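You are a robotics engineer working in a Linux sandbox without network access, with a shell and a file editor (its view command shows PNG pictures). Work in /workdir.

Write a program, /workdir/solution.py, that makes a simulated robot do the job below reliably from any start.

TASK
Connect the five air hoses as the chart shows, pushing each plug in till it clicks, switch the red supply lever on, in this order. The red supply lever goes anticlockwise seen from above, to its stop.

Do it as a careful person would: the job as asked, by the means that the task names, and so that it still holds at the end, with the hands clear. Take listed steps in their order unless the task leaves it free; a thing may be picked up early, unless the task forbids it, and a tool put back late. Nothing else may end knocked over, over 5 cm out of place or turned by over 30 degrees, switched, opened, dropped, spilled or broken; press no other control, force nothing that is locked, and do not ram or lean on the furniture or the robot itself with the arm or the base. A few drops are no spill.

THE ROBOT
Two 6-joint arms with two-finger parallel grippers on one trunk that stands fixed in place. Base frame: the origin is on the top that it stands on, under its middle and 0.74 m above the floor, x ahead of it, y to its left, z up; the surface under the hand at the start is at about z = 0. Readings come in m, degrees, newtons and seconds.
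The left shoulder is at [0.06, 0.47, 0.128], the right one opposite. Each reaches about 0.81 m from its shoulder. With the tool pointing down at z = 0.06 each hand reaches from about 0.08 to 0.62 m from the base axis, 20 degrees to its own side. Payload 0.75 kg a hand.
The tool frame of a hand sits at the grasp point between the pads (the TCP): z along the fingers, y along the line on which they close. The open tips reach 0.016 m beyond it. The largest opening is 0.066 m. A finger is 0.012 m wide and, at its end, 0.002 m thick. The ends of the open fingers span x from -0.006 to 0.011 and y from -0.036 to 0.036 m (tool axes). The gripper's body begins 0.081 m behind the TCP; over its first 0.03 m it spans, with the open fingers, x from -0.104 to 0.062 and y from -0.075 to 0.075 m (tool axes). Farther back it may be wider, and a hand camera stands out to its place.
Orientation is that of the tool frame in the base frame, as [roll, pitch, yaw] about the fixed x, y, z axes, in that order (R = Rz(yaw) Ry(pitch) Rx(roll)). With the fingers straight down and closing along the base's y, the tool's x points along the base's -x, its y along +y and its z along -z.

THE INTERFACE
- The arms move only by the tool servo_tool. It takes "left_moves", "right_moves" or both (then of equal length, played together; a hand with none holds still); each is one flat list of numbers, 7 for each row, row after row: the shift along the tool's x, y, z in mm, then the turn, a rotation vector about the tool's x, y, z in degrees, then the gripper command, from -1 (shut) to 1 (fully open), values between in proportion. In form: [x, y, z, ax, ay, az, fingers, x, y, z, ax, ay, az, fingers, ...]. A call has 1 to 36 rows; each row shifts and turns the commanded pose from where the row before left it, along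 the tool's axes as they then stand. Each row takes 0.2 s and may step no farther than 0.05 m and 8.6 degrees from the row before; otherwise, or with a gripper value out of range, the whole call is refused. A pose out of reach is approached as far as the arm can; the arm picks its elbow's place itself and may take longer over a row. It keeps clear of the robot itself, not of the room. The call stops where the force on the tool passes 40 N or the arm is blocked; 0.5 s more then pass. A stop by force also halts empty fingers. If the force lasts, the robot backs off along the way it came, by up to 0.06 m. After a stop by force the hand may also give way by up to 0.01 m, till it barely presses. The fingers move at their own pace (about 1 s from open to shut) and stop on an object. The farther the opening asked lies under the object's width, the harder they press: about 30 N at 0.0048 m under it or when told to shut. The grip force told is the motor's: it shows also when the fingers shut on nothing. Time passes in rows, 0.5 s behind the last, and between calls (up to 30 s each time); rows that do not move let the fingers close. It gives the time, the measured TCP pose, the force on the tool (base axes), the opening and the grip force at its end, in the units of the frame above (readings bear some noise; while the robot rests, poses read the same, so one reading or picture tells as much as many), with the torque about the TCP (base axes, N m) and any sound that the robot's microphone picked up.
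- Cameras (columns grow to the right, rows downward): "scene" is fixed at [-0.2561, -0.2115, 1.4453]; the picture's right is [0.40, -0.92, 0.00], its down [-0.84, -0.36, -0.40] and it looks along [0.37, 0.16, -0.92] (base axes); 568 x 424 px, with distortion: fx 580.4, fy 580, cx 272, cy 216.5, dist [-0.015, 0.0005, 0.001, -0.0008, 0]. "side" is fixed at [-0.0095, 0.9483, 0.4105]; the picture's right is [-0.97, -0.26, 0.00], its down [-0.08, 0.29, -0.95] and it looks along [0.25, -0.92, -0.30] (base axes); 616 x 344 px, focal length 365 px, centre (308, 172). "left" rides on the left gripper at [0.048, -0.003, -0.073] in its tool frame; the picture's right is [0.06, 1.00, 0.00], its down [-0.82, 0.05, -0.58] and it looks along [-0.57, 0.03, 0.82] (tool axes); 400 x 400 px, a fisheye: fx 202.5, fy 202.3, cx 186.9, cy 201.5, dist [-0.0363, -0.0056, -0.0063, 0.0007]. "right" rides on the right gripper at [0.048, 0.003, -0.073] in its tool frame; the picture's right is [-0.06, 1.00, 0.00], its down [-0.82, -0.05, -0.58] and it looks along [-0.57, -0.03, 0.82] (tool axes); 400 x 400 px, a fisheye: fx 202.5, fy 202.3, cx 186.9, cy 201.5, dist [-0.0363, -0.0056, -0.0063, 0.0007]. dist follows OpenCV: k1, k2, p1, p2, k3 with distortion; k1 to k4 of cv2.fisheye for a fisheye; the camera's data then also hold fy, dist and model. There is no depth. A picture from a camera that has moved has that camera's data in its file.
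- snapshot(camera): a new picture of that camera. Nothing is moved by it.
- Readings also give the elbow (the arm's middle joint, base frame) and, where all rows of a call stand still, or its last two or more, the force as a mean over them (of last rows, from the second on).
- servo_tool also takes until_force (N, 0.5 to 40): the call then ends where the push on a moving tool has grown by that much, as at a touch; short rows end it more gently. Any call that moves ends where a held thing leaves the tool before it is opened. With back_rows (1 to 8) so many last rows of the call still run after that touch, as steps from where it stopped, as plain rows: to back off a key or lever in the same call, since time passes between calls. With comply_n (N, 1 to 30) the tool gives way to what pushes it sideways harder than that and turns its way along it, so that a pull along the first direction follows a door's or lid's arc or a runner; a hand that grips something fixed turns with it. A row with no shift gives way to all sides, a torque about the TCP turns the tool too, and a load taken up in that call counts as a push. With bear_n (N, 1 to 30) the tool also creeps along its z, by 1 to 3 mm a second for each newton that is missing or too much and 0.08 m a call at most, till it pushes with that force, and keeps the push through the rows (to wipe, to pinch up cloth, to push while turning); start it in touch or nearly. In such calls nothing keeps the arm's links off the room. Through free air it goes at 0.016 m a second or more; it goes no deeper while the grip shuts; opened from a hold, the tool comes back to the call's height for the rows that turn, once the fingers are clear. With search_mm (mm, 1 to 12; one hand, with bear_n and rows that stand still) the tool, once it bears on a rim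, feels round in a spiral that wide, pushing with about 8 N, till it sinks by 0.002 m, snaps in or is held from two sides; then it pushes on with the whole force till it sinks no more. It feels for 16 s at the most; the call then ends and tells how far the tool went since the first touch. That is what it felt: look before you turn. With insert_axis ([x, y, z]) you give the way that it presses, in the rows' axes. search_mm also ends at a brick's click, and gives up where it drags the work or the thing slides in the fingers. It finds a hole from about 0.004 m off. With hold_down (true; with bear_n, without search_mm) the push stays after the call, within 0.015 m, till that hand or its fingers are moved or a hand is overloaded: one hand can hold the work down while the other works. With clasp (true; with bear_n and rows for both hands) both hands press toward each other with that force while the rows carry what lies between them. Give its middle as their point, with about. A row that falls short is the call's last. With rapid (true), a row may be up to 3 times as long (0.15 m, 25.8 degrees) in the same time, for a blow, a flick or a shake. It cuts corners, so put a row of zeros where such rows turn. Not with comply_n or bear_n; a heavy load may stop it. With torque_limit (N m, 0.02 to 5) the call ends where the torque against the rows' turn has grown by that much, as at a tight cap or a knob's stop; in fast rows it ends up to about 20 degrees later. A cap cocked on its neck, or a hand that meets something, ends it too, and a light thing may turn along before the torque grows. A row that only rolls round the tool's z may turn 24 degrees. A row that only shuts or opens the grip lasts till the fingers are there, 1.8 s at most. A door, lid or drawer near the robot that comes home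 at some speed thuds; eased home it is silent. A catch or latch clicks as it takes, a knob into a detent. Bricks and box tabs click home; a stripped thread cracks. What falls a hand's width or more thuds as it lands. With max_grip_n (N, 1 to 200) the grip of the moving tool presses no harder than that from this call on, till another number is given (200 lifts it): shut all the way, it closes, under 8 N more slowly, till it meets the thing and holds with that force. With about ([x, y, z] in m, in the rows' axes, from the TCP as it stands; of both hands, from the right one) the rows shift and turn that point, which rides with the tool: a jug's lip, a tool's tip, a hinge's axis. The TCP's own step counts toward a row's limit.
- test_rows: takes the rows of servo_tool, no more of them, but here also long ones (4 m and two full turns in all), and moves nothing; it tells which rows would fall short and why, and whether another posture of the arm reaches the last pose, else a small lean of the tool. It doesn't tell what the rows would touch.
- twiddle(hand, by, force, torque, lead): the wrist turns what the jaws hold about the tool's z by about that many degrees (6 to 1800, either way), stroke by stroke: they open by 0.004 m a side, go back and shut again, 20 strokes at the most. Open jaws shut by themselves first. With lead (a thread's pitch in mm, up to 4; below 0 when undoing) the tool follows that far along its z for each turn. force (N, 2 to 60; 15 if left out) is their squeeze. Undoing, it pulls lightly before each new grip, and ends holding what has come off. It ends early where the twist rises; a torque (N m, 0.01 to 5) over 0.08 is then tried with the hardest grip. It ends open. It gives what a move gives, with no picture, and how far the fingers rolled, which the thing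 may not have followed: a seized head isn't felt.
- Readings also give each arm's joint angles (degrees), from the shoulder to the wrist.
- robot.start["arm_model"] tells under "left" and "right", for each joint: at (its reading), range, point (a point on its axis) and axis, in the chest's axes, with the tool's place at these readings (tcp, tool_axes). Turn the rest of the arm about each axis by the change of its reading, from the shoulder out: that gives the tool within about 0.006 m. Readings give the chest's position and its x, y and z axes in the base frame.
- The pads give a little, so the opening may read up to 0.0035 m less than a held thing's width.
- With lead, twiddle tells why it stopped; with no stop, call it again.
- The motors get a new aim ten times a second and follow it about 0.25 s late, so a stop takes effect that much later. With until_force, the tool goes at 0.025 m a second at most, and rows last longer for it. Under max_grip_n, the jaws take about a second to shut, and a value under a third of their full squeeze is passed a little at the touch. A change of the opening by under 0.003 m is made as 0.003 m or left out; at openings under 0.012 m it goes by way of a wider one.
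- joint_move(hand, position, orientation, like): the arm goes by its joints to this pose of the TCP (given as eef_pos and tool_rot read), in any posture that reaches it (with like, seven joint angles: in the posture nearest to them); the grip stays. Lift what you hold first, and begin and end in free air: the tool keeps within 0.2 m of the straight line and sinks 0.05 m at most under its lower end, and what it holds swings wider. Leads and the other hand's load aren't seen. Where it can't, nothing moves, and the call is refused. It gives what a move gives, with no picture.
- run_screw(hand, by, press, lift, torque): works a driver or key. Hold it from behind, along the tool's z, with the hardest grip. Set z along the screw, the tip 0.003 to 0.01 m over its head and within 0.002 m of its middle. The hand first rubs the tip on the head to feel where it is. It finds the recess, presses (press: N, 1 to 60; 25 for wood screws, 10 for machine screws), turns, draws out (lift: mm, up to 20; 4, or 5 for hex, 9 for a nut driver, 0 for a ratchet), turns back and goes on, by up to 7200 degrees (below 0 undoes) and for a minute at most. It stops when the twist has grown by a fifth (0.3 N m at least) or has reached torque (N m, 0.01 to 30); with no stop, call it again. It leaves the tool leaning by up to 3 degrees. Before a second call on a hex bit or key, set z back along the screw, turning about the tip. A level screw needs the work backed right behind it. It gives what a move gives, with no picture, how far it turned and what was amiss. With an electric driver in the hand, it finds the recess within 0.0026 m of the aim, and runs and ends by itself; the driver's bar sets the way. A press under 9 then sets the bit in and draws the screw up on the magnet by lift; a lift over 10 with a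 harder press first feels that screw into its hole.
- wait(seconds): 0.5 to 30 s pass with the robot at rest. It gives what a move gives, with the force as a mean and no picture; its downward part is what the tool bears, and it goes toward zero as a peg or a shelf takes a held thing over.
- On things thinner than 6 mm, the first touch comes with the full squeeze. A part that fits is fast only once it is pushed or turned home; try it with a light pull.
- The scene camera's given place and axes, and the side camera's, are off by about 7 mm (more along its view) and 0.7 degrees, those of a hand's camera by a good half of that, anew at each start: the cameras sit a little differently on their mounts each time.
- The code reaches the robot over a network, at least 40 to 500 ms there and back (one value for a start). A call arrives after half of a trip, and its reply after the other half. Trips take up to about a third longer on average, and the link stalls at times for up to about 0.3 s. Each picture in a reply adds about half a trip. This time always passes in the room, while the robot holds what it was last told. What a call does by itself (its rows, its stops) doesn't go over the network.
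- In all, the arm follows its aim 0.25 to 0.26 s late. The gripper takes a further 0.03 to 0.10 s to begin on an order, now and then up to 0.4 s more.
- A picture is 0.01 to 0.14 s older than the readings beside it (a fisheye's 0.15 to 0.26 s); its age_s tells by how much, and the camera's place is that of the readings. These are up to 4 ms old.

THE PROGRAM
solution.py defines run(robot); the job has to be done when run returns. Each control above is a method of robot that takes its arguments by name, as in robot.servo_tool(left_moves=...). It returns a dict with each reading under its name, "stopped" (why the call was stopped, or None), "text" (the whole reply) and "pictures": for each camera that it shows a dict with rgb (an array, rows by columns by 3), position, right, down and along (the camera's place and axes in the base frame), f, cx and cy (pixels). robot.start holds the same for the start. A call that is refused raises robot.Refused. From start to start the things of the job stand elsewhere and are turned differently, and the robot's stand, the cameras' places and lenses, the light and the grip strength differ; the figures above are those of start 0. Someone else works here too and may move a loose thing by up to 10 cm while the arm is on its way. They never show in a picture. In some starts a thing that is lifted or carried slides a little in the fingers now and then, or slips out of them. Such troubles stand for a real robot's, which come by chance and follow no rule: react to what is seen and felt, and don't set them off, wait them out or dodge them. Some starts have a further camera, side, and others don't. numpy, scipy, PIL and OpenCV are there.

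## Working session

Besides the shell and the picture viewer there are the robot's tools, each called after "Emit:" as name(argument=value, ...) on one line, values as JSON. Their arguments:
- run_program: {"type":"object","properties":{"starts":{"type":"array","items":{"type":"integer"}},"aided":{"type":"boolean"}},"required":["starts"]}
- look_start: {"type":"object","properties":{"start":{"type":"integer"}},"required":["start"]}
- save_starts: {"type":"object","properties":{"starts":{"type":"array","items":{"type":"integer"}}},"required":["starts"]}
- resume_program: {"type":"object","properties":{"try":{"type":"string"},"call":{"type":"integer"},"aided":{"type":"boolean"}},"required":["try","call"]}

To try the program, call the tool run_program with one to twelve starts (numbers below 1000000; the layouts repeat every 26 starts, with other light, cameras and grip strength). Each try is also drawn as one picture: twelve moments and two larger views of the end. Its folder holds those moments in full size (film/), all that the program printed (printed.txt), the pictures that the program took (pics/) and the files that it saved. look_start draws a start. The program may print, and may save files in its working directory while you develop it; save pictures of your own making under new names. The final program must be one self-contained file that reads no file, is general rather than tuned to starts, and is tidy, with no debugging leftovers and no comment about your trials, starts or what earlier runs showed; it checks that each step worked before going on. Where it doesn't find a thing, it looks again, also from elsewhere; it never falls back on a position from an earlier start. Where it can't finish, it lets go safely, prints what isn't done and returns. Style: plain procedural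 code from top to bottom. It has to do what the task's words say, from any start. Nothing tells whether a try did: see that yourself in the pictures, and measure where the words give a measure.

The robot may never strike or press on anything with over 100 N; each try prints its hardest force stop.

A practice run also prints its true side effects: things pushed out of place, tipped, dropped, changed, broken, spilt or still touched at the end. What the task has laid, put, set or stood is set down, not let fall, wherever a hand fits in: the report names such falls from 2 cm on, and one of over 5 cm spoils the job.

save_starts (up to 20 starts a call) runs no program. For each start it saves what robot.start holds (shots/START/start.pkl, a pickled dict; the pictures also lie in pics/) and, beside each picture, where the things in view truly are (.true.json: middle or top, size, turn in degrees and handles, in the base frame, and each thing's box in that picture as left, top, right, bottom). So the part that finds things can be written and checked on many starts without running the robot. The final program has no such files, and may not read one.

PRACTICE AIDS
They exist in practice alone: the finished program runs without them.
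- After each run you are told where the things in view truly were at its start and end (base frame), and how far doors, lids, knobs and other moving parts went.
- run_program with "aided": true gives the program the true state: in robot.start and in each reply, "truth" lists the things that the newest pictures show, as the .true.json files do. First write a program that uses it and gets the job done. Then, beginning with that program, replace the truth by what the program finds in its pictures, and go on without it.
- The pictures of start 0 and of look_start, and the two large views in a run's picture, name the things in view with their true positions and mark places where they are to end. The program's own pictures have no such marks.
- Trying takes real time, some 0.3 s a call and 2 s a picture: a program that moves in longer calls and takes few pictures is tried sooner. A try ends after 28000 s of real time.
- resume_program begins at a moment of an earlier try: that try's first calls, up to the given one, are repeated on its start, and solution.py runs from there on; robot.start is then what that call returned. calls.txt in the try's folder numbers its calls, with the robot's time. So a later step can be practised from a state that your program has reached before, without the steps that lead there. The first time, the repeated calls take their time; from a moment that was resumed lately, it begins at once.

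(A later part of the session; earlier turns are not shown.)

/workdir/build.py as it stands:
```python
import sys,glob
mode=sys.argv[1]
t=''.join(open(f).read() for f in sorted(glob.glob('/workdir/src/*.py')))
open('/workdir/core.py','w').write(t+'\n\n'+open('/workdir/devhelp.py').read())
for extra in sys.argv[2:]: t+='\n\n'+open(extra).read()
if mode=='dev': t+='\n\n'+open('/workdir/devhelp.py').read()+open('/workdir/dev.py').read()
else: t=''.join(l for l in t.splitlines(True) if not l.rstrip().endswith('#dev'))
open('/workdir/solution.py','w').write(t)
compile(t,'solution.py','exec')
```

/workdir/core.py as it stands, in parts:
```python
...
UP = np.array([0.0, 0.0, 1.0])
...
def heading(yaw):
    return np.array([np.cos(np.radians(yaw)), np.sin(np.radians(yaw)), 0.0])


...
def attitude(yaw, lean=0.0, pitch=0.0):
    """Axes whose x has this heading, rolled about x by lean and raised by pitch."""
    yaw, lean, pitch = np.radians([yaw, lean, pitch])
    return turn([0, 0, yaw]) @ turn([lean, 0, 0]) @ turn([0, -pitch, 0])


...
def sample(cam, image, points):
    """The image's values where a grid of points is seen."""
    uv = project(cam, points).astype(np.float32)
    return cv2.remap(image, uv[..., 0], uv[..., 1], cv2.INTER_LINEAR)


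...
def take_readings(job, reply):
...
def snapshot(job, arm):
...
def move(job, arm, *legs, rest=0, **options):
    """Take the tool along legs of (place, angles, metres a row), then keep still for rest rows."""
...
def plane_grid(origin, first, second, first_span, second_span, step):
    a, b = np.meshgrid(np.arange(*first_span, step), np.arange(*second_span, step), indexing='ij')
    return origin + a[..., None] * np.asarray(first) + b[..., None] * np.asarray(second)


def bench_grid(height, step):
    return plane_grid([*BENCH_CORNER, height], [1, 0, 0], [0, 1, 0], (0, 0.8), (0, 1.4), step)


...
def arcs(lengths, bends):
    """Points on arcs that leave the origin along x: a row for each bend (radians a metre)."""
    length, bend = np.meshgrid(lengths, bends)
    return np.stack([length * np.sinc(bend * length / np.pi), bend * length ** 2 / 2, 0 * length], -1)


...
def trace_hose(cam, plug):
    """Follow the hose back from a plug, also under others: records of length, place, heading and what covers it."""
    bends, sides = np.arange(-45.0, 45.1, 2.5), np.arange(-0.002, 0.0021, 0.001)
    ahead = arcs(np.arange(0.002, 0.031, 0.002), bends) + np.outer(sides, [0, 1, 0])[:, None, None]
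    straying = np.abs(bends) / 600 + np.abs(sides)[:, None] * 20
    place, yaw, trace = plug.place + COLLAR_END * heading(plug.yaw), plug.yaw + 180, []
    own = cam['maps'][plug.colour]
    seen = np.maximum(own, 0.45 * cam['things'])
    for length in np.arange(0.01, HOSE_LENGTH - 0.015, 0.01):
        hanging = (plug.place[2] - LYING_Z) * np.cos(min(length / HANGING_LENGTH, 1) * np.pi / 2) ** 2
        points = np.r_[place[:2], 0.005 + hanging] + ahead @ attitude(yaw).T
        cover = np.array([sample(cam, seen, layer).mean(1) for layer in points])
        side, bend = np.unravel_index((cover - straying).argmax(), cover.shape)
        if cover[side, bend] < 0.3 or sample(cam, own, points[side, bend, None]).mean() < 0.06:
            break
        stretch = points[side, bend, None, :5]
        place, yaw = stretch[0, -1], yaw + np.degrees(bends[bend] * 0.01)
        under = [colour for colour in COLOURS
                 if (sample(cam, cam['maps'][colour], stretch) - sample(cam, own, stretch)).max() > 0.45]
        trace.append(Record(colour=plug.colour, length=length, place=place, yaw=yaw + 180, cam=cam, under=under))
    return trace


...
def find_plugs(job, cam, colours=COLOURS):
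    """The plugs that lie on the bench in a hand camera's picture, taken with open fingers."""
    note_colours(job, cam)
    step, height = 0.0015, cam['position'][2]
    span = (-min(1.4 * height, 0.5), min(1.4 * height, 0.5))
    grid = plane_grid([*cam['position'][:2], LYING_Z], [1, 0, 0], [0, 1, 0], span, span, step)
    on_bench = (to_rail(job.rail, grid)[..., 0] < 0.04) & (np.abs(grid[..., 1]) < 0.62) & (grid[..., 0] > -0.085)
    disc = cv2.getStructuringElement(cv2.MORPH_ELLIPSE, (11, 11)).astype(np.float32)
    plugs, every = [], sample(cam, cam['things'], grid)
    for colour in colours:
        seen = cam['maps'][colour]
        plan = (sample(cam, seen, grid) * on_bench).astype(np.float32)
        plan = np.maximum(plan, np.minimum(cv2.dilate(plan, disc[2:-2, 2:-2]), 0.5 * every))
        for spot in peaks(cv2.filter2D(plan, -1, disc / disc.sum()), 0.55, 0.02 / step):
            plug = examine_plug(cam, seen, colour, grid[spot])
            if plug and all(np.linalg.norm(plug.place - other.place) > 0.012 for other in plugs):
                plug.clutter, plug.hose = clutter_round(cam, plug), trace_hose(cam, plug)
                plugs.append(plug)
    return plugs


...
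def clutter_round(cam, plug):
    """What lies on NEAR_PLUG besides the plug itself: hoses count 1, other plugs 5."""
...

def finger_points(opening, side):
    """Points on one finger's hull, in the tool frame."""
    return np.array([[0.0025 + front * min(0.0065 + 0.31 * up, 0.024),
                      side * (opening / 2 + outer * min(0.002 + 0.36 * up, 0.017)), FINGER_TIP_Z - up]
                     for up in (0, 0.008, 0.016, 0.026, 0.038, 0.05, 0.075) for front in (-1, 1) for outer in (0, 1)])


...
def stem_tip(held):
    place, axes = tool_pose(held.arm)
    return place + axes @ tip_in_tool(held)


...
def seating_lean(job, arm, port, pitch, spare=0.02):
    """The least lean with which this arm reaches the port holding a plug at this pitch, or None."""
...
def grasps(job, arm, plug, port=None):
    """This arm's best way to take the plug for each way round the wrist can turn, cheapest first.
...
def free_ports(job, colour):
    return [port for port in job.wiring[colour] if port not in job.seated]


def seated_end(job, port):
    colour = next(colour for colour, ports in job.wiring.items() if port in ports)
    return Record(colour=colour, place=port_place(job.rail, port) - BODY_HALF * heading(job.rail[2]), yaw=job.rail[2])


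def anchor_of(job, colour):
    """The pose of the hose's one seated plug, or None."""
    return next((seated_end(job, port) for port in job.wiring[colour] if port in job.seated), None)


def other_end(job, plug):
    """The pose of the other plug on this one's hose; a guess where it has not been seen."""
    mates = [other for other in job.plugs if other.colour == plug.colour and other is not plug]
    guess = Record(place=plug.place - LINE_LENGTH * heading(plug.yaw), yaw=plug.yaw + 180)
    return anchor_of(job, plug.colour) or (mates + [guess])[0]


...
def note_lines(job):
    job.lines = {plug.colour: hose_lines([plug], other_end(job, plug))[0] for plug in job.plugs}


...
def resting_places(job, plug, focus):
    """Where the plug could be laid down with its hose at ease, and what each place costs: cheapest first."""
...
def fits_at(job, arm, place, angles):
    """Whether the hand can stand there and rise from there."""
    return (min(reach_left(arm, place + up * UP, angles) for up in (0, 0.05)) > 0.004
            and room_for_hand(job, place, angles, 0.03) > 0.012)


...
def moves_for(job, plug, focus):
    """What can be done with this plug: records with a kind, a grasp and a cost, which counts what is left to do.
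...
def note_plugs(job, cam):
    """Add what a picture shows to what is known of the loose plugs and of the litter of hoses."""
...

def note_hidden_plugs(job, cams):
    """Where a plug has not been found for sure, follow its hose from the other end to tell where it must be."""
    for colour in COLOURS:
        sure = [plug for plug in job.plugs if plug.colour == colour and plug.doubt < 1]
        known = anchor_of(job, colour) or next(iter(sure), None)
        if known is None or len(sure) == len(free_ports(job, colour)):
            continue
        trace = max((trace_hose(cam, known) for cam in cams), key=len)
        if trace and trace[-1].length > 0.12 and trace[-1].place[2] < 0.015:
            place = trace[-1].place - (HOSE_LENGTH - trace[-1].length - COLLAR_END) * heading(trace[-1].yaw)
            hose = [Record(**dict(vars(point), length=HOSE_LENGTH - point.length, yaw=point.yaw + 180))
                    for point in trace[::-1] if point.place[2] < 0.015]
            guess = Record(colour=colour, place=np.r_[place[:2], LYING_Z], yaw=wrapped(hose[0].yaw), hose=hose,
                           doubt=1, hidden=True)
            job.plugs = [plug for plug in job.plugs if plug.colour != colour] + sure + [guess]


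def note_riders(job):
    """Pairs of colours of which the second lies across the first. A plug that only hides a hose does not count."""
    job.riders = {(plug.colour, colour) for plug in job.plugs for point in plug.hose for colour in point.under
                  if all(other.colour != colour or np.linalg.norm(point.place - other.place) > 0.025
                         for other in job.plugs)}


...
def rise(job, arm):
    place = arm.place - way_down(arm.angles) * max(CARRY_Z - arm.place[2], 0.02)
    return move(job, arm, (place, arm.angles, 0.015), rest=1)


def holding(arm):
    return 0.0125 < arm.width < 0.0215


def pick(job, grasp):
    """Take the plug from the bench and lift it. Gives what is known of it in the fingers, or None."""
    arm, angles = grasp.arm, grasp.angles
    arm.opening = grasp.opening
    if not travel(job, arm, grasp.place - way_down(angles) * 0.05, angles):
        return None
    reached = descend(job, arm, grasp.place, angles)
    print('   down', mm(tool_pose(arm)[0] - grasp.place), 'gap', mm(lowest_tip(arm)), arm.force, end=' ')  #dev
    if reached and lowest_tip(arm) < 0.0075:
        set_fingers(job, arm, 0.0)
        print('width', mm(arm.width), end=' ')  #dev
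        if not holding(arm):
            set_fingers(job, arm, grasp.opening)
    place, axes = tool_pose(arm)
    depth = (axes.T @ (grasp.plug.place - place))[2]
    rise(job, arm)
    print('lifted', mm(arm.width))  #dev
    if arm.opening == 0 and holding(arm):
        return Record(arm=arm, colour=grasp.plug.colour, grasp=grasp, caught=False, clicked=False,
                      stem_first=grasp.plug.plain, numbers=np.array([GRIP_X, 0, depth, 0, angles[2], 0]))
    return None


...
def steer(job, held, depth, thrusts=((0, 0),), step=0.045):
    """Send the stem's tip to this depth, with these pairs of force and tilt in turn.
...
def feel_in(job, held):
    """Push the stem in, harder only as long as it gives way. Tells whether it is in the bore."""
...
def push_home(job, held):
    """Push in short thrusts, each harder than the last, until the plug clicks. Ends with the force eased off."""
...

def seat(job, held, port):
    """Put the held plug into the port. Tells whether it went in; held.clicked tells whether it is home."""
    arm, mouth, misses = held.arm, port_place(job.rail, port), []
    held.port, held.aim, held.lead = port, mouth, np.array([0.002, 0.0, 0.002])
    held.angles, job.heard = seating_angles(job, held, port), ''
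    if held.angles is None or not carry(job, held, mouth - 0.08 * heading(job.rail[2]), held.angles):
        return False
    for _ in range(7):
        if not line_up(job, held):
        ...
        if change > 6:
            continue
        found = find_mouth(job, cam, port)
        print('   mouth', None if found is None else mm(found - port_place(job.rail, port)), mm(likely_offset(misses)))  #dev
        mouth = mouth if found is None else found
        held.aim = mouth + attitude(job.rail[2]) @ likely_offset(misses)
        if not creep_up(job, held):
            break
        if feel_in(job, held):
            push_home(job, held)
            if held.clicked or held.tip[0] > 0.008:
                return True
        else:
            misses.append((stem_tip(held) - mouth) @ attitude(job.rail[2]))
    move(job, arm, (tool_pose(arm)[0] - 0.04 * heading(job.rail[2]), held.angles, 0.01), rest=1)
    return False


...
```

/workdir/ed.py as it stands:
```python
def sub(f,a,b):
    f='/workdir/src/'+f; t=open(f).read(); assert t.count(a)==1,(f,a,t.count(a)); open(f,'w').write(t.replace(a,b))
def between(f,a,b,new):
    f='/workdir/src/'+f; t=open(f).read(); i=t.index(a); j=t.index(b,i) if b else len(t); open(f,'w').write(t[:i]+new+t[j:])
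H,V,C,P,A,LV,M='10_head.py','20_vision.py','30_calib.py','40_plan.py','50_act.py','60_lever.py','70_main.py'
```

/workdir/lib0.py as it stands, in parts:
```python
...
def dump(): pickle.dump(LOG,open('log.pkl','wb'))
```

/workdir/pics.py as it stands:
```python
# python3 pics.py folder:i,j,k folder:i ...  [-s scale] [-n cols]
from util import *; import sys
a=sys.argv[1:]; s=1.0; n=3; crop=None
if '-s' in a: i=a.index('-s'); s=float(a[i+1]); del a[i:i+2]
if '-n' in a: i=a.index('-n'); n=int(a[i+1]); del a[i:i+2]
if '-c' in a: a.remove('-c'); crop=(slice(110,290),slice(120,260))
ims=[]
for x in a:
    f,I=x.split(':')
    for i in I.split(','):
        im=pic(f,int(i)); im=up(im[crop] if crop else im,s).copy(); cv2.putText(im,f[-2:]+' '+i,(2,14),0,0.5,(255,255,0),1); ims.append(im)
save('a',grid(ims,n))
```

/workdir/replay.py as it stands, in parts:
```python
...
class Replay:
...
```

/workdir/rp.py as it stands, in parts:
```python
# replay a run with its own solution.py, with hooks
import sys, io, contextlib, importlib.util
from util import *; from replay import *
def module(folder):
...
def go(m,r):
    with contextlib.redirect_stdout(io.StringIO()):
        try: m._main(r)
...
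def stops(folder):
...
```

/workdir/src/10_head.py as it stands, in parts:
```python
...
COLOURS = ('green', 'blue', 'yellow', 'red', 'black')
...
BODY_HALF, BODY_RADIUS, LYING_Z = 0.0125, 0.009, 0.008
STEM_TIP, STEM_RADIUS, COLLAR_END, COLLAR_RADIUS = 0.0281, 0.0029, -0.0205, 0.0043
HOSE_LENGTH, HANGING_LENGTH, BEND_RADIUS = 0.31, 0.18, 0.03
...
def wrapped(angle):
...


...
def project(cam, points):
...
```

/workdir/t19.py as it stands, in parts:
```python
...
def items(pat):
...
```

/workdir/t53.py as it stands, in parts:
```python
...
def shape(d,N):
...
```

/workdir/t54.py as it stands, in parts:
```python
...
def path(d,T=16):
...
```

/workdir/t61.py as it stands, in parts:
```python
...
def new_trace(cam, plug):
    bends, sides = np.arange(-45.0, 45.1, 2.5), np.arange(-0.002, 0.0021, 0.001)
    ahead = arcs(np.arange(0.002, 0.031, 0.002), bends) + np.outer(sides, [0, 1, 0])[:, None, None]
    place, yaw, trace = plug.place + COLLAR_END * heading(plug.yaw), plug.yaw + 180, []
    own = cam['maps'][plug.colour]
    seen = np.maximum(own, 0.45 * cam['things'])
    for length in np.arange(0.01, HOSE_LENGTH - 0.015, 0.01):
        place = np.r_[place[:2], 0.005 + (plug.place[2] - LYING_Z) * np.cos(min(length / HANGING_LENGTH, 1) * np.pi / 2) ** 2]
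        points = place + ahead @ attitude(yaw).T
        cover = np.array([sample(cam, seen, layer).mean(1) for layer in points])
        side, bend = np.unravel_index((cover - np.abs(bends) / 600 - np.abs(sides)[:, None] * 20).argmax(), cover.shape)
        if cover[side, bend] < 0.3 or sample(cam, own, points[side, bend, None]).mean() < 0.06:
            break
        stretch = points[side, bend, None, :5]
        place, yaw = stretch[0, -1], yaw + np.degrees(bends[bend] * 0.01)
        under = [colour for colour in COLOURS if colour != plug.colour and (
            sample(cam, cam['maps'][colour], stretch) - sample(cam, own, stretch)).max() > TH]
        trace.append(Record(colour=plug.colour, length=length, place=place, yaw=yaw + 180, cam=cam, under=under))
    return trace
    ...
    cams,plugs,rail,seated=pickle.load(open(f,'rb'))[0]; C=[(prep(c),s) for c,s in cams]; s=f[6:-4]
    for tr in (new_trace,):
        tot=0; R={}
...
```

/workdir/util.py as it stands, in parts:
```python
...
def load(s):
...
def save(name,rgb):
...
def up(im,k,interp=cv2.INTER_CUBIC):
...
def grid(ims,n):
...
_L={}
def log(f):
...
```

```bash
cd /workdir; python3 summ.py 024_start40 024_start76; tail -12 runs/024_start76/dev.txt | cut -c1-200
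```

```text
== 024_start40

bla>blu k4 #55 R red .23 .06 86 . 10 .0 11.5 -> .2 -.27 -60
bla>blu red>bla k4 #77 L green .30 .39 89 . 10 .2 4.2 -> S1 h91(10) P(18,16!)
bla>blu red>bla #116 L green .28 .04 -33 . 10 .2 3.4 -> P1 h130(10) P(23,16!)
bla>blu red>bla #156 L red .21 .06 -94 . 10 .0 10.0 -> .14 .05 65
bla>blu #176 L yellow .16 .29 95 . 10 .0 10.6 -> S2 h190(11) P(23,15!)
bla>blu #214 L yellow .16 .05 -111 . 10 .0 18.1 -> 'TUG' .18 .11 -.02 .11 off[0.-0.0.]0.8661911010742188 pinch2.2
bla>blu k5 #238 L yellow .15 .15 -84 . 10 .0 8.0 -> M14 h252(10) P(23,16!)
bla>blu #278 L black .19 -.00 -80 . 10 .0 9.6 -> .14 .13 104
k4 #300 R blue .30 -.09 67 . 10 1.9 8.9 -> .23 .05 85
bla>blu #320 R black .13 .14 103 . 20 1.0 8.3 -> M2 h334(20) P(18,17!)
bla>blu bla>red #359 L blue .23 .05 84 . 10 .0 13.1 -> .17 .29 59
bla>blu bla>red #379 R black .13 -.04 -83 . 10 36.3 36.3 -> CB wNone/25.8
bla>blu #395 R black .13 -.04 -85 . . 39.4 39.4 -> CB h409(0) P(23,17!)
bla>red #435 R red .12 .06 83 . 10 .9 1.0 -> M4 h449(10) <b> P(23,17!)
yel>blu #475 R blue .24 -.05 2 . 10 3.7 17.2 -> .05 -.15 -89
#495 R red .06 -.16 -89 -12 10 5.4 5.4 -> CA w14.8/14.8 h509(10) P(23r,18!)
#536 L blue .25 .14 54 . 10 2.6 5.0 -> P2 h550(10) <b> P(32r,18) i3=3.2#572 again 16.8 P(23r,20) i3=3.3#592 again 16.2 <b> P(32r,19) i3=4.0#613 again 14.8 <b> P(32r,19) i3=3.5#635
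#643 L blue .08 -.04 -135 -12 10 2.9 2.9 -> M1 w16.5/16.5 h657(10) P(18,16!)... i3=3.3#682 again 14.0 <b> P(32r,14) i3=3.2#703 again 13.7 <b> P(32r,14) i3=3.2#725 again 12.9 <b> P(32r,13) i3=3.0#747...... | Not done: not connected: blue hose to SUPPLY P2; t
== 024_start76

yel>red k5 #55 R black .26 -.39 -85 . 10 .4 5.5 -> CB h69(10) P(18,18!)
yel>red #94 R black .23 -.01 24 . 10 6.2 11.5 -> M2 h108(10) P(18,16!)
yel>red k7 #149 L green .27 -.02 -81 . 10 .5 17.6 -> .11 -.07 -111
gre>yel yel>red bla>gre #169 R yellow .17 -.03 86 . 10 .0 19.3 -> .11 -.15 -67
yel>red bla>gre #189 L yellow .19 .17 56 . 10 4.5 14.4 -> .14 .17 50
bla>gre #209 L red .16 .10 -108 . 10 3.1 10.3 -> .2 -.03 -91
#229 R red .19 -.03 -91 . 10 1.4 14.3 -> CA h243(10) P(32r,18) i8=2.2#265 again 16.3 <b> P(32r,14) i8=2.2#286 again 15.7 <b> P(32r,14) i8=2.0 again 15.7 <b> P(32r,14) i8=2.1#330
red>gre bla>gre k5 #342 R green .16 -.05 -26 . 10 .5 31.2 -> 'TUG' .22 -.08 -.12 -.1 PINNED off[0.91.8-0.]0.7561376512050629 pinch2.9
red>yel bla>gre red>gre #361 R yellow .11 .12 85 . 20 .5 23.0 -> .08 -.19 134
red>yel yel>blu bla>blu red>gre k7 #393 R green .08 -.15 192 . 10 2.0 29.6 -> 'TUG' .14 -.14 .03 -.15 off[0.-0.0.]0.6870262444019317 pinch1.9
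red>yel bla>blu bla>gre #412 R red .09 -.07 81 . 10 .2 .2 -> M4 h426(10) P(18,15!)
red>yel #465 L blue .09 .06 81 12 10 1.4 6.8 -> P2 h479(10) P(23,15!)
red>yel #505 L blue .06 -.07 -120 -12 10 3.5 3.5 -> M1 h519(10) P(23,15!)
red>yel #545 R yellow .10 -.27 38 . -15 3.4 28.6 -> .14 -.03 77 w14.7/14.7
red>yel #565 R green .18 -.18 179 . 10 3.4 19.4 -> .11 .09 57
red>yel bla>yel k7 #601 L green .11 .08 83 . . 3.8 8.3 -> S1 h615(-9) P(4,-1) h631(-9) P(4,1) h647(-9) P(23r,16!)
#674 L green .20 .24 -73 . 10 .1 15.7 -> 'TUG' .18 .30 -.1 -.04 offNone0.13114141821861267
#684 L green .20 .24 -74 . -15 3.0 20.0 -> 'TUG' .18 .30 -.1 -.04 off[2.90.80.]0.6465996563434601 pinch0.6 <short>
#702 L green .14 .26 -122 . 10 3.2 3.2 -> P1 h716(10) P(23,16!)
#742 L yellow .15 -.03 -60 . 10 .0 13.2 -> S2 h756(10) P(23r,16!)....... i8=None#843 i8=None#845 i8=None#847 OUT.
k12 #857 L red .21 .26 -81 . 10 .1 32.6 -> 'TUG' .22 .21 -.08 -.13 off[-1.-0.20.]0.8196348547935486 pinch1.9
#875 R red .14 .14 68 . 20 1.4 1.4 -> CA h889(20) P(18,16!)......... | Not done: not connected: yellow hose to MAIN 14; t
   [pic 958 left]
   [pic 960 left]
   [pic 964 right]
   [pic 968 left]
   [pic 972 right]
   [pic 976 left]
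   [pic 980 right]
   [pic 984 left]
   [pic 988 right]
   [pic 992 left]
  look 12 yel(0.12,0.38,139) 
Not done: not connected: yellow hose to MAIN 14; the supply lever is left off
```

```bash
cd /workdir; sed -n 1,40p story.py | head -30; python3 story.py 024_start76 0 12 2>&1 | tail -3
```

```text
# python3 story.py folder [first last] : top views (mosaic of the lookout pictures) at each look of a run
from core import *; from util import *
import sys,re
f=sys.argv[1]; L=open(f'runs/{f}/dev.txt').read().splitlines(); lg=log(f)
groups=[];cur=[]
for l in L:
    s=l.strip()
    if s.startswith('[pic'): cur.append(int(s.split()[1]))
    elif s.startswith('look'):
        groups.append(cur[-int(s.split()[1]):]); cur=[]
a,b=(int(sys.argv[2]),int(sys.argv[3])) if len(sys.argv)>3 else (0,99)
arms={h:make_arm(lg[0][2],h) for h in HANDS}
g=plane_grid([0.45,0.5,0.012],[-1,0,0],[0,-1,0],(0,0.47),(0,0.96),0.0019)
ims=[]
for grp in groups[a:b]:
    acc=np.zeros(g.shape,np.float32); w=np.zeros(g.shape[:2],np.float32)
    for i in grp:
        h=lg[i][1]['camera']; cam=lg[i][2]['pictures'][h]
        if h=='scene': continue
        uv=project(cam,g); im=balanced(cam['rgb'])
        free=np.ones((400,400),np.float32)
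        cv2.fillPoly(free,[np.array([[0,215],[125,152],[135,165],[75,330],[100,399],[0,399]]),np.array([[399,215],[245,152],[238,165],[305,330],[280,399],[399,399]])],0)
        rr=np.hypot(*(np.mgrid[:400,:400]-np.array([200,190])[:,None,None])); free[rr>195]=0
        ww=sample(cam,free,g)/np.linalg.norm(g-cam['position'],axis=2)**2
        better=ww>w; acc[better]=sample(cam,im,g)[better]; w=np.maximum(w,ww)
    out=np.clip(acc*140,0,255).astype(np.uint8); cv2.putText(out,'%d #%d'%(groups.index(grp),grp[0]),(2,16),0,0.6,(255,255,0),2); ims.append(out)
save('a',grid(ims,3))
```

View /workdir/v/a.png

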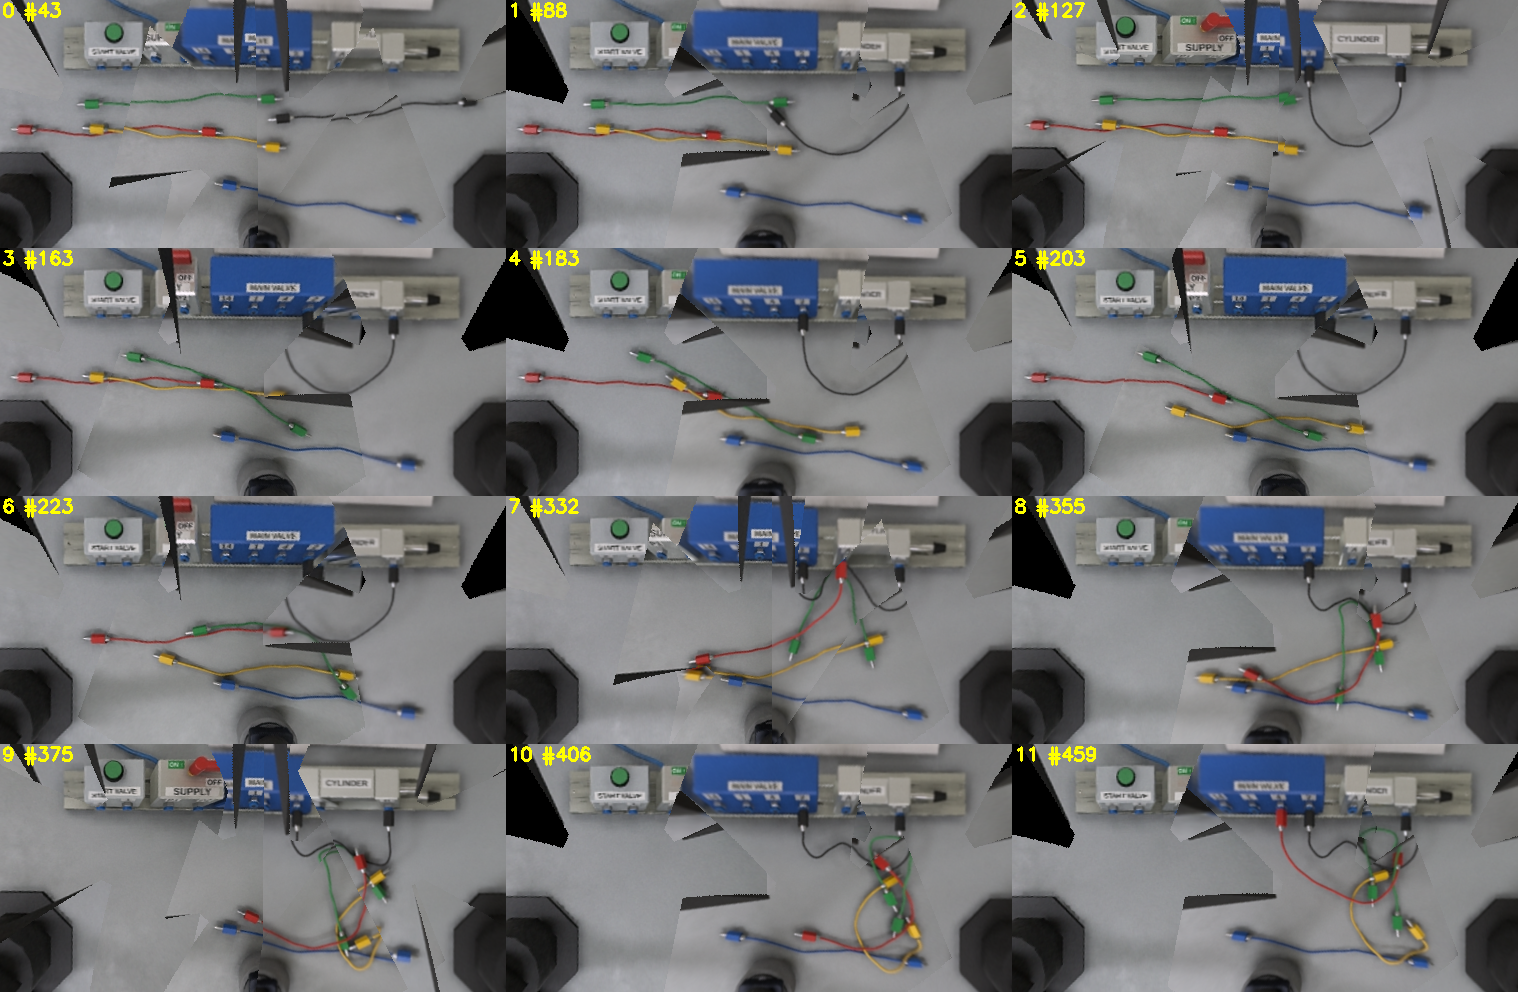

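```bash
cd /workdir; python3 pics.py 024_start76:229,236,243,265 024_start40:536,543,550,572 -n 4 -s 1
```

```text
(no output)
```

View /workdir/v/a.png

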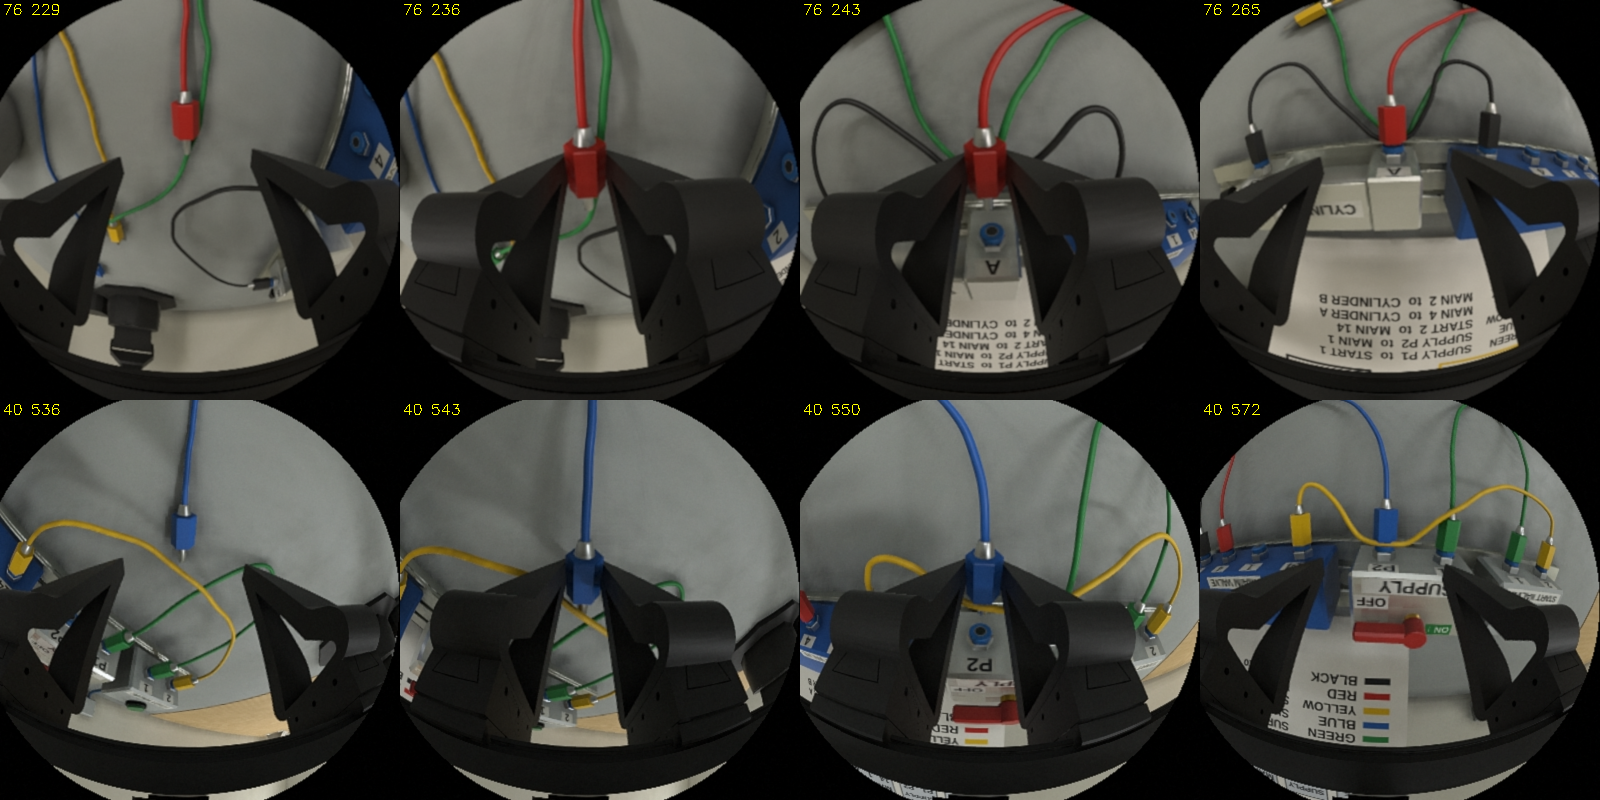

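```bash
cd /workdir; cat > e.py <<'EOF'
from ed import *
sub(V,'''                plug.clutter, plug.hose = clutter_round(cam, plug), trace_hose(cam, plug)
''','''                plug.clutter, plug.hose = clutter_round(cam, plug), trace_hose(cam, plug)
                plug.overhung = stem_overhung(cam, plug)
''')
sub(V,'''def finger_points(opening, side):''','''def stem_overhung(cam, plug):
    """Whether another hose lies or hangs where the rising stem could scoop it up."""
    ahead = plane_grid(plug.place, heading(plug.yaw), heading(plug.yaw + 90), (0.0, 0.055), (-0.003, 0.0035), 0.001)
    return sample(cam, cam['things'] - cam['maps'][plug.colour], ahead).mean(1).max() > 0.5


def finger_points(opening, side):''')
sub(A,'''    depth = (axes.T @ (grasp.plug.place - place))[2]
    rise(job, arm)
''','''    depth = (axes.T @ (grasp.plug.place - place))[2]
    backed = arm.place - 0.025 * heading(grasp.plug.yaw) + 0.01 * UP
    if grasp.plug.overhung and arm.opening == 0 and fits_at(job, arm, backed, angles):
        print('back', end=' ')  #dev
        move(job, arm, (backed, angles, 0.008))
    rise(job, arm)
''')
sub(A,'''        if feel_in(job, held):
            push_home(job, held)
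            if held.clicked or held.tip[0] > 0.008:
                return True
        else:
            misses.append((stem_tip(held) - mouth) @ attitude(job.rail[2]))
''','''        if not feel_in(job, held):
            misses.append((stem_tip(held) - mouth) @ attitude(job.rail[2]))
            continue
        push_home(job, held)
        if held.clicked or held.tip[0] > 0.008:
            return held.clicked or not withdraw(job, held)
''')
sub(A,'''def seat(job, held, port):''','''def withdraw(job, held):
    """Draw out a plug that will not click, as a hose may be caught before it. Tells whether it has come out.

    Where that has not helped twice, the plug is left in, to be taken afresh.
    """
    if job.misses.count((held.arm.hand, held.port)) > 1 or not holding(held.arm):
        return False
    print('   WITHDRAW')  #dev
    return steer(job, held, -0.01, step=0.004) and steer(job, held, -0.04, step=0.01)


def seat(job, held, port):''')
EOF
python3 e.py; python3 build.py dev; cat > t63.py <<'EOF'
from rp import *
import copy
f='024_start76'; m=module(f); r=Replay(f); orig=m.next_move; E=sys.stderr
def hook(job):
    mv=orig(job)
    if mv is None:
        j={k:v for k,v in vars(job).items() if k not in('robot','sightings','reply','views')}
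        pickle.dump(j,open('j76.pkl','wb')); raise End('')
    return mv
m.next_move=hook; go(m,r)
EOF
python3 t63.py; cat > t64.py <<'EOF'
from core import *; import pickle
job=Record(**pickle.load(open('j76.pkl','rb'))); note_lines(job)
for p in job.plugs:
    print(p.colour,p.place.round(3),round(p.yaw),p.doubt,len(p.hose),[tuple(q.place[:2].round(2).tolist()) for q in p.hose[1::4]])
    print([len(grasps(job,a,p)) for a in job.arms.values()],len(moves_for(job,p,[])),len(resting_places(job,p,[])))
    for q in p.hose[1::2]:
        q.clutter=clutter_round(q.cam,q); print(round(q.length,2),[len(grasps(job,a,q)) for a in job.arms.values()],end='; ')
EOF
python3 t64.py
```

```text
call 736: servo_tool but log has snapshot
Traceback (most recent call last):
  File "/workdir/t64.py", line 2, in <module>
    job=Record(**pickle.load(open('j76.pkl','rb'))); note_lines(job)
                             ~~~~^^^^^^^^^^^^^^^^
FileNotFoundError: [Errno 2] No such file or directory: 'j76.pkl'
```

```bash
cd /workdir; cat > state2.py <<'EOF'
# job state for a run at a look: calibration from the replay, pictures from the log
from rp import *
import core,os
def state(f,pics,seated):
    p=f'states/{f}.pkl'
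    if not os.path.exists(p):
        m=module(f); r=Replay(f)
        def hook(job,last):
            pickle.dump({k:v for k,v in vars(job).items() if k not in('robot','reply','views')},open(p,'wb')); raise End('')
        m.look_round=hook; go(m,r)
    job=core.Record(**pickle.load(open(p,'rb'))); L=log(f); job.seated={q:core.Record(colour=core.seated_end(job,q).colour) for q in seated}
    job.sightings,job.litter,cams=[],np.zeros(core.bench_grid(0,core.LITTER_STEP).shape[:2]),[]
    for i in pics:
        core.take_readings(job,next(L[k][2] for k in range(i,0,-1) if 'left_eef_pos' in L[k][2]))
        job.robot=core.Record(snapshot=lambda camera:L[i][2]); cams.append(core.snapshot(job,job.arms[L[i][1]['camera']])); core.note_plugs(job,cams[-1])
    core.note_hidden_plugs(job,cams); core.note_riders(job); core.note_lines(job)
    job.servers=[[a for a in job.arms.values() if core.seating_lean(job,a,q,10) is not None] for q in range(10)]
    return job,cams
EOF
sed -i "s/^job=Record.*/from state2 import state; job,cams=state('024_start76',[958,960,964,968,972,976,980,984,988,992],[0,1,2,3,5,6,7,8,9])/" t64.py; python3 t64.py;  python3 pics.py 024_start76:958,968,976,992 -n 4 -s 1
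```

```text
yellow [0.125 0.383 0.008] 139 0.15723479 3 [(0.15, 0.35)]
[0, 0] 0 51
0.02 [2, 0]; 
```

View /workdir/v/a.png

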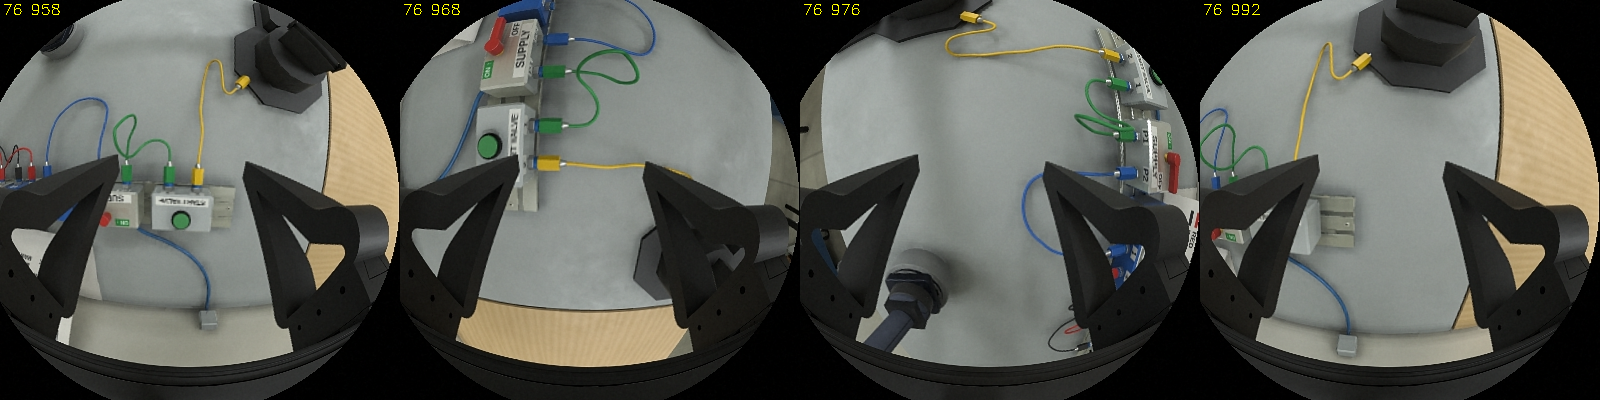

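```bash
cd /workdir; cat > e.py <<'EOF'
from ed import *
sub(V,'''    length, bend = np.meshgrid(lengths, bends)
    return np.stack([length * np.sinc(bend * length / np.pi), bend * length ** 2 / 2, 0 * length], -1)''','''    half = np.outer(bends, lengths) / 2
    return (lengths * np.sinc(half / np.pi))[..., None] * np.stack([np.cos(half), np.sin(half), 0 * half], -1)''')
sub(V,'''    bends, sides = np.arange(-45.0, 45.1, 2.5), np.arange(-0.002, 0.0021, 0.001)
    ahead = arcs(np.arange(0.002, 0.031, 0.002), bends) + np.outer(sides, [0, 1, 0])[:, None, None]
''','''    bends, sides = 20 * np.sinh(np.linspace(-2.4, 2.4, 39)), np.arange(-0.002, 0.0021, 0.001)
    lengths = np.arange(0.002, 0.031, 0.002)
    ahead = arcs(lengths, bends) + np.outer(sides, [0, 1, 0])[:, None, None]
    counted = np.abs(np.outer(bends, lengths)) < 1.6
''')
sub(V,'''sample(cam, seen, layer).mean(1) for layer''','''sample(cam, seen, layer).mean(1, where=counted) for layer''')
sub(V,'''    straying = np.abs(bends) / 600 +''','''    straying = np.abs(bends) / 600 + (bends / 220) ** 2 +''')
between(A,'def note_hidden_plugs(job, cams):','def note_riders(job):','''def traced_from(cams, end):
    """Where a hose lies on the bench, followed from one end but counted from the other."""
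    trace = max((trace_hose(cam, end) for cam in cams), key=len)
    return [Record(**dict(vars(point), length=HOSE_LENGTH - point.length, yaw=point.yaw + 180))
            for point in trace[::-1] if point.place[2] < 0.015]


def follow_hoses(job, cams):
    """Where a plug or its hose has not been seen well, follow the hose from its other end."""
    for colour in COLOURS:
        sure = [plug for plug in job.plugs if plug.colour == colour and plug.doubt < 1]
        known = anchor_of(job, colour) or next(iter(sure), None)
        if len(sure) == len(free_ports(job, colour)):
            for plug in [plug for plug in sure if len(plug.hose) < 15]:
                reached = max([point.length for point in plug.hose] + [0])
                plug.hose += [point for point in traced_from(cams, other_end(job, plug)) if point.length > reached]
        elif known and (hose := traced_from(cams, known)) and hose[0].length < 0.19:
            place = hose[0].place + (hose[0].length - COLLAR_END) * heading(hose[0].yaw)
            guess = Record(colour=colour, place=np.r_[place[:2], LYING_Z], yaw=wrapped(hose[0].yaw), hose=hose,
                           doubt=1, hidden=True)
            job.plugs = [plug for plug in job.plugs if plug.colour != colour] + sure + [guess]


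''')
sub(A,"    note_hidden_plugs(job, cams)\n","    follow_hoses(job, cams)\n")
EOF
python3 e.py; python3 build.py dev; sed -i 's/note_hidden_plugs/follow_hoses/' state2.py; cat >> t64.py <<'EOF'
for mv in sorted(moves_for(job,p,[]),key=lambda m:m.cost)[:3]: print('\n',mv.kind,round(mv.cost,1),mv.grasp.place.round(2),mv.pull.round(2),mv.grasp.angles.round())
from util import *
ims=[]
for cam in cams:
    im=cam['rgb'].copy(); Q=[q for q in p.hose if q.cam is cam]
    for q in Q: cv2.circle(im,tuple(project(cam,q.place).round().astype(int).tolist()),1,(255,0,255),-1)
    if Q: ims.append(im)
save('a',grid(ims,3))
EOF
python3 t64.py; sed -i 's/for tr in (new_trace,)/for tr in (trace_hose,)/' t61.py; python3 t61.py
```

```text
yellow [0.125 0.383 0.008] 139 0.15723479 19 [(0.15, 0.35), (0.12, 0.33), (0.09, 0.34), (0.11, 0.31), (0.15, 0.31)]
[0, 0] 4 51
0.02 [2, 0]; 0.04 [2, 0]; 0.06 [2, 0]; 0.08 [2, 0]; 0.1 [0, 0]; 0.12 [2, 0]; 0.14 [2, 0]; 0.16 [2, 0]; 0.18 [2, 0]; 
 tug 24.8 [0.14 0.34 0.02] [-0.02 -0.11  0.  ] [-174.  -12.   20.]

 tug 24.9 [0.14 0.33 0.02] [-0.02 -0.11  0.  ] [26. 24. 10.]

 tug 26.7 [0.12 0.33 0.02] [ 0.02 -0.11  0.  ] [-168.  -24.   10.]
022_start12 | 251 
022_start18 | 280 red>yel[13,19]
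022_start19 | 257 blu>bla[15,16,16,17] yel>red[12,19,20]
022_start20 | 243 
022_start21 | 195 
022_start22 | 211 yel>red[8,23,24]
022_start8 | 267 red>gre[20,21]
022_start9 | 234 yel>red[6,7,26,27,28,29]
023_start26 | 247 blu>bla[15,16,15,16]
023_start27 | 223 
023_start28 | 226 
023_start29 | 290 yel>bla[1,2,29]
023_start33 | 226 
023_start40 | 228 bla>blu[13,14,16,17,18]
023_start49 | 265 
023_start50 | 276 red>yel[11,12,13,19,20,21] yel>red[13,14,15,16,18,19,12,13]
023_start51 | 288 bla>blu[23,24,8]
```

```bash
cd /workdir; ls; wc -l src/*.py
```

```text
R.pkl
ba.py
build.py
cal.pkl
cam.py
core.py
dev.py
devhelp.py
drag.pkl
e.py
e1.py
e2.py
e3.py
e4.py
ed.py
edge.py
edge2.py
exp.py
exp7.py
exp_resume.py
h1.txt
h2.txt
harvest.py
held.pkl
held2.pkl
j0.pkl
j12.pkl
j3.pkl
j5.pkl
kin.py
lib0.py
looks
m1.pkl
obs.pkl
pics
pics.py
psim.py
replay.py
rp.py
runs
sets
shots
solution.py
src
src_016
src_020
src_021
src_021b
src_022
src_023b
src_old
start0
state.py
state2.py
states
story.py
summ.py
t1.py
t10.py
t11.py
t12.py
t13.py
t14.py
t15.py
t16.py
t17.py
t18.py
t19.py
t2.py
t20.py
t21.py
t22.py
t23.py
t24.py
t25.py
t26.py
t27.py
t28.py
t3.py
t30.py
t31.py
t32.py
t4.py
t40.py
t41.py
t42.py
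t43.py
t5.py
t50.py
t51.py
t52.py
t53.py
t54.py
t55.py
t56.py
t57.py
t58.py
t59.py
t6.py
t60.py
t61.py
t62.py
t63.py
t64.py
t7.py
t8.py
t9.py
util.py
v
weak.pkl
   359 src/10_head.py
   436 src/20_vision.py
   158 src/30_calib.py
   439 src/40_plan.py
   545 src/50_act.py
    63 src/60_lever.py
    43 src/70_main.py
  2043 total
```

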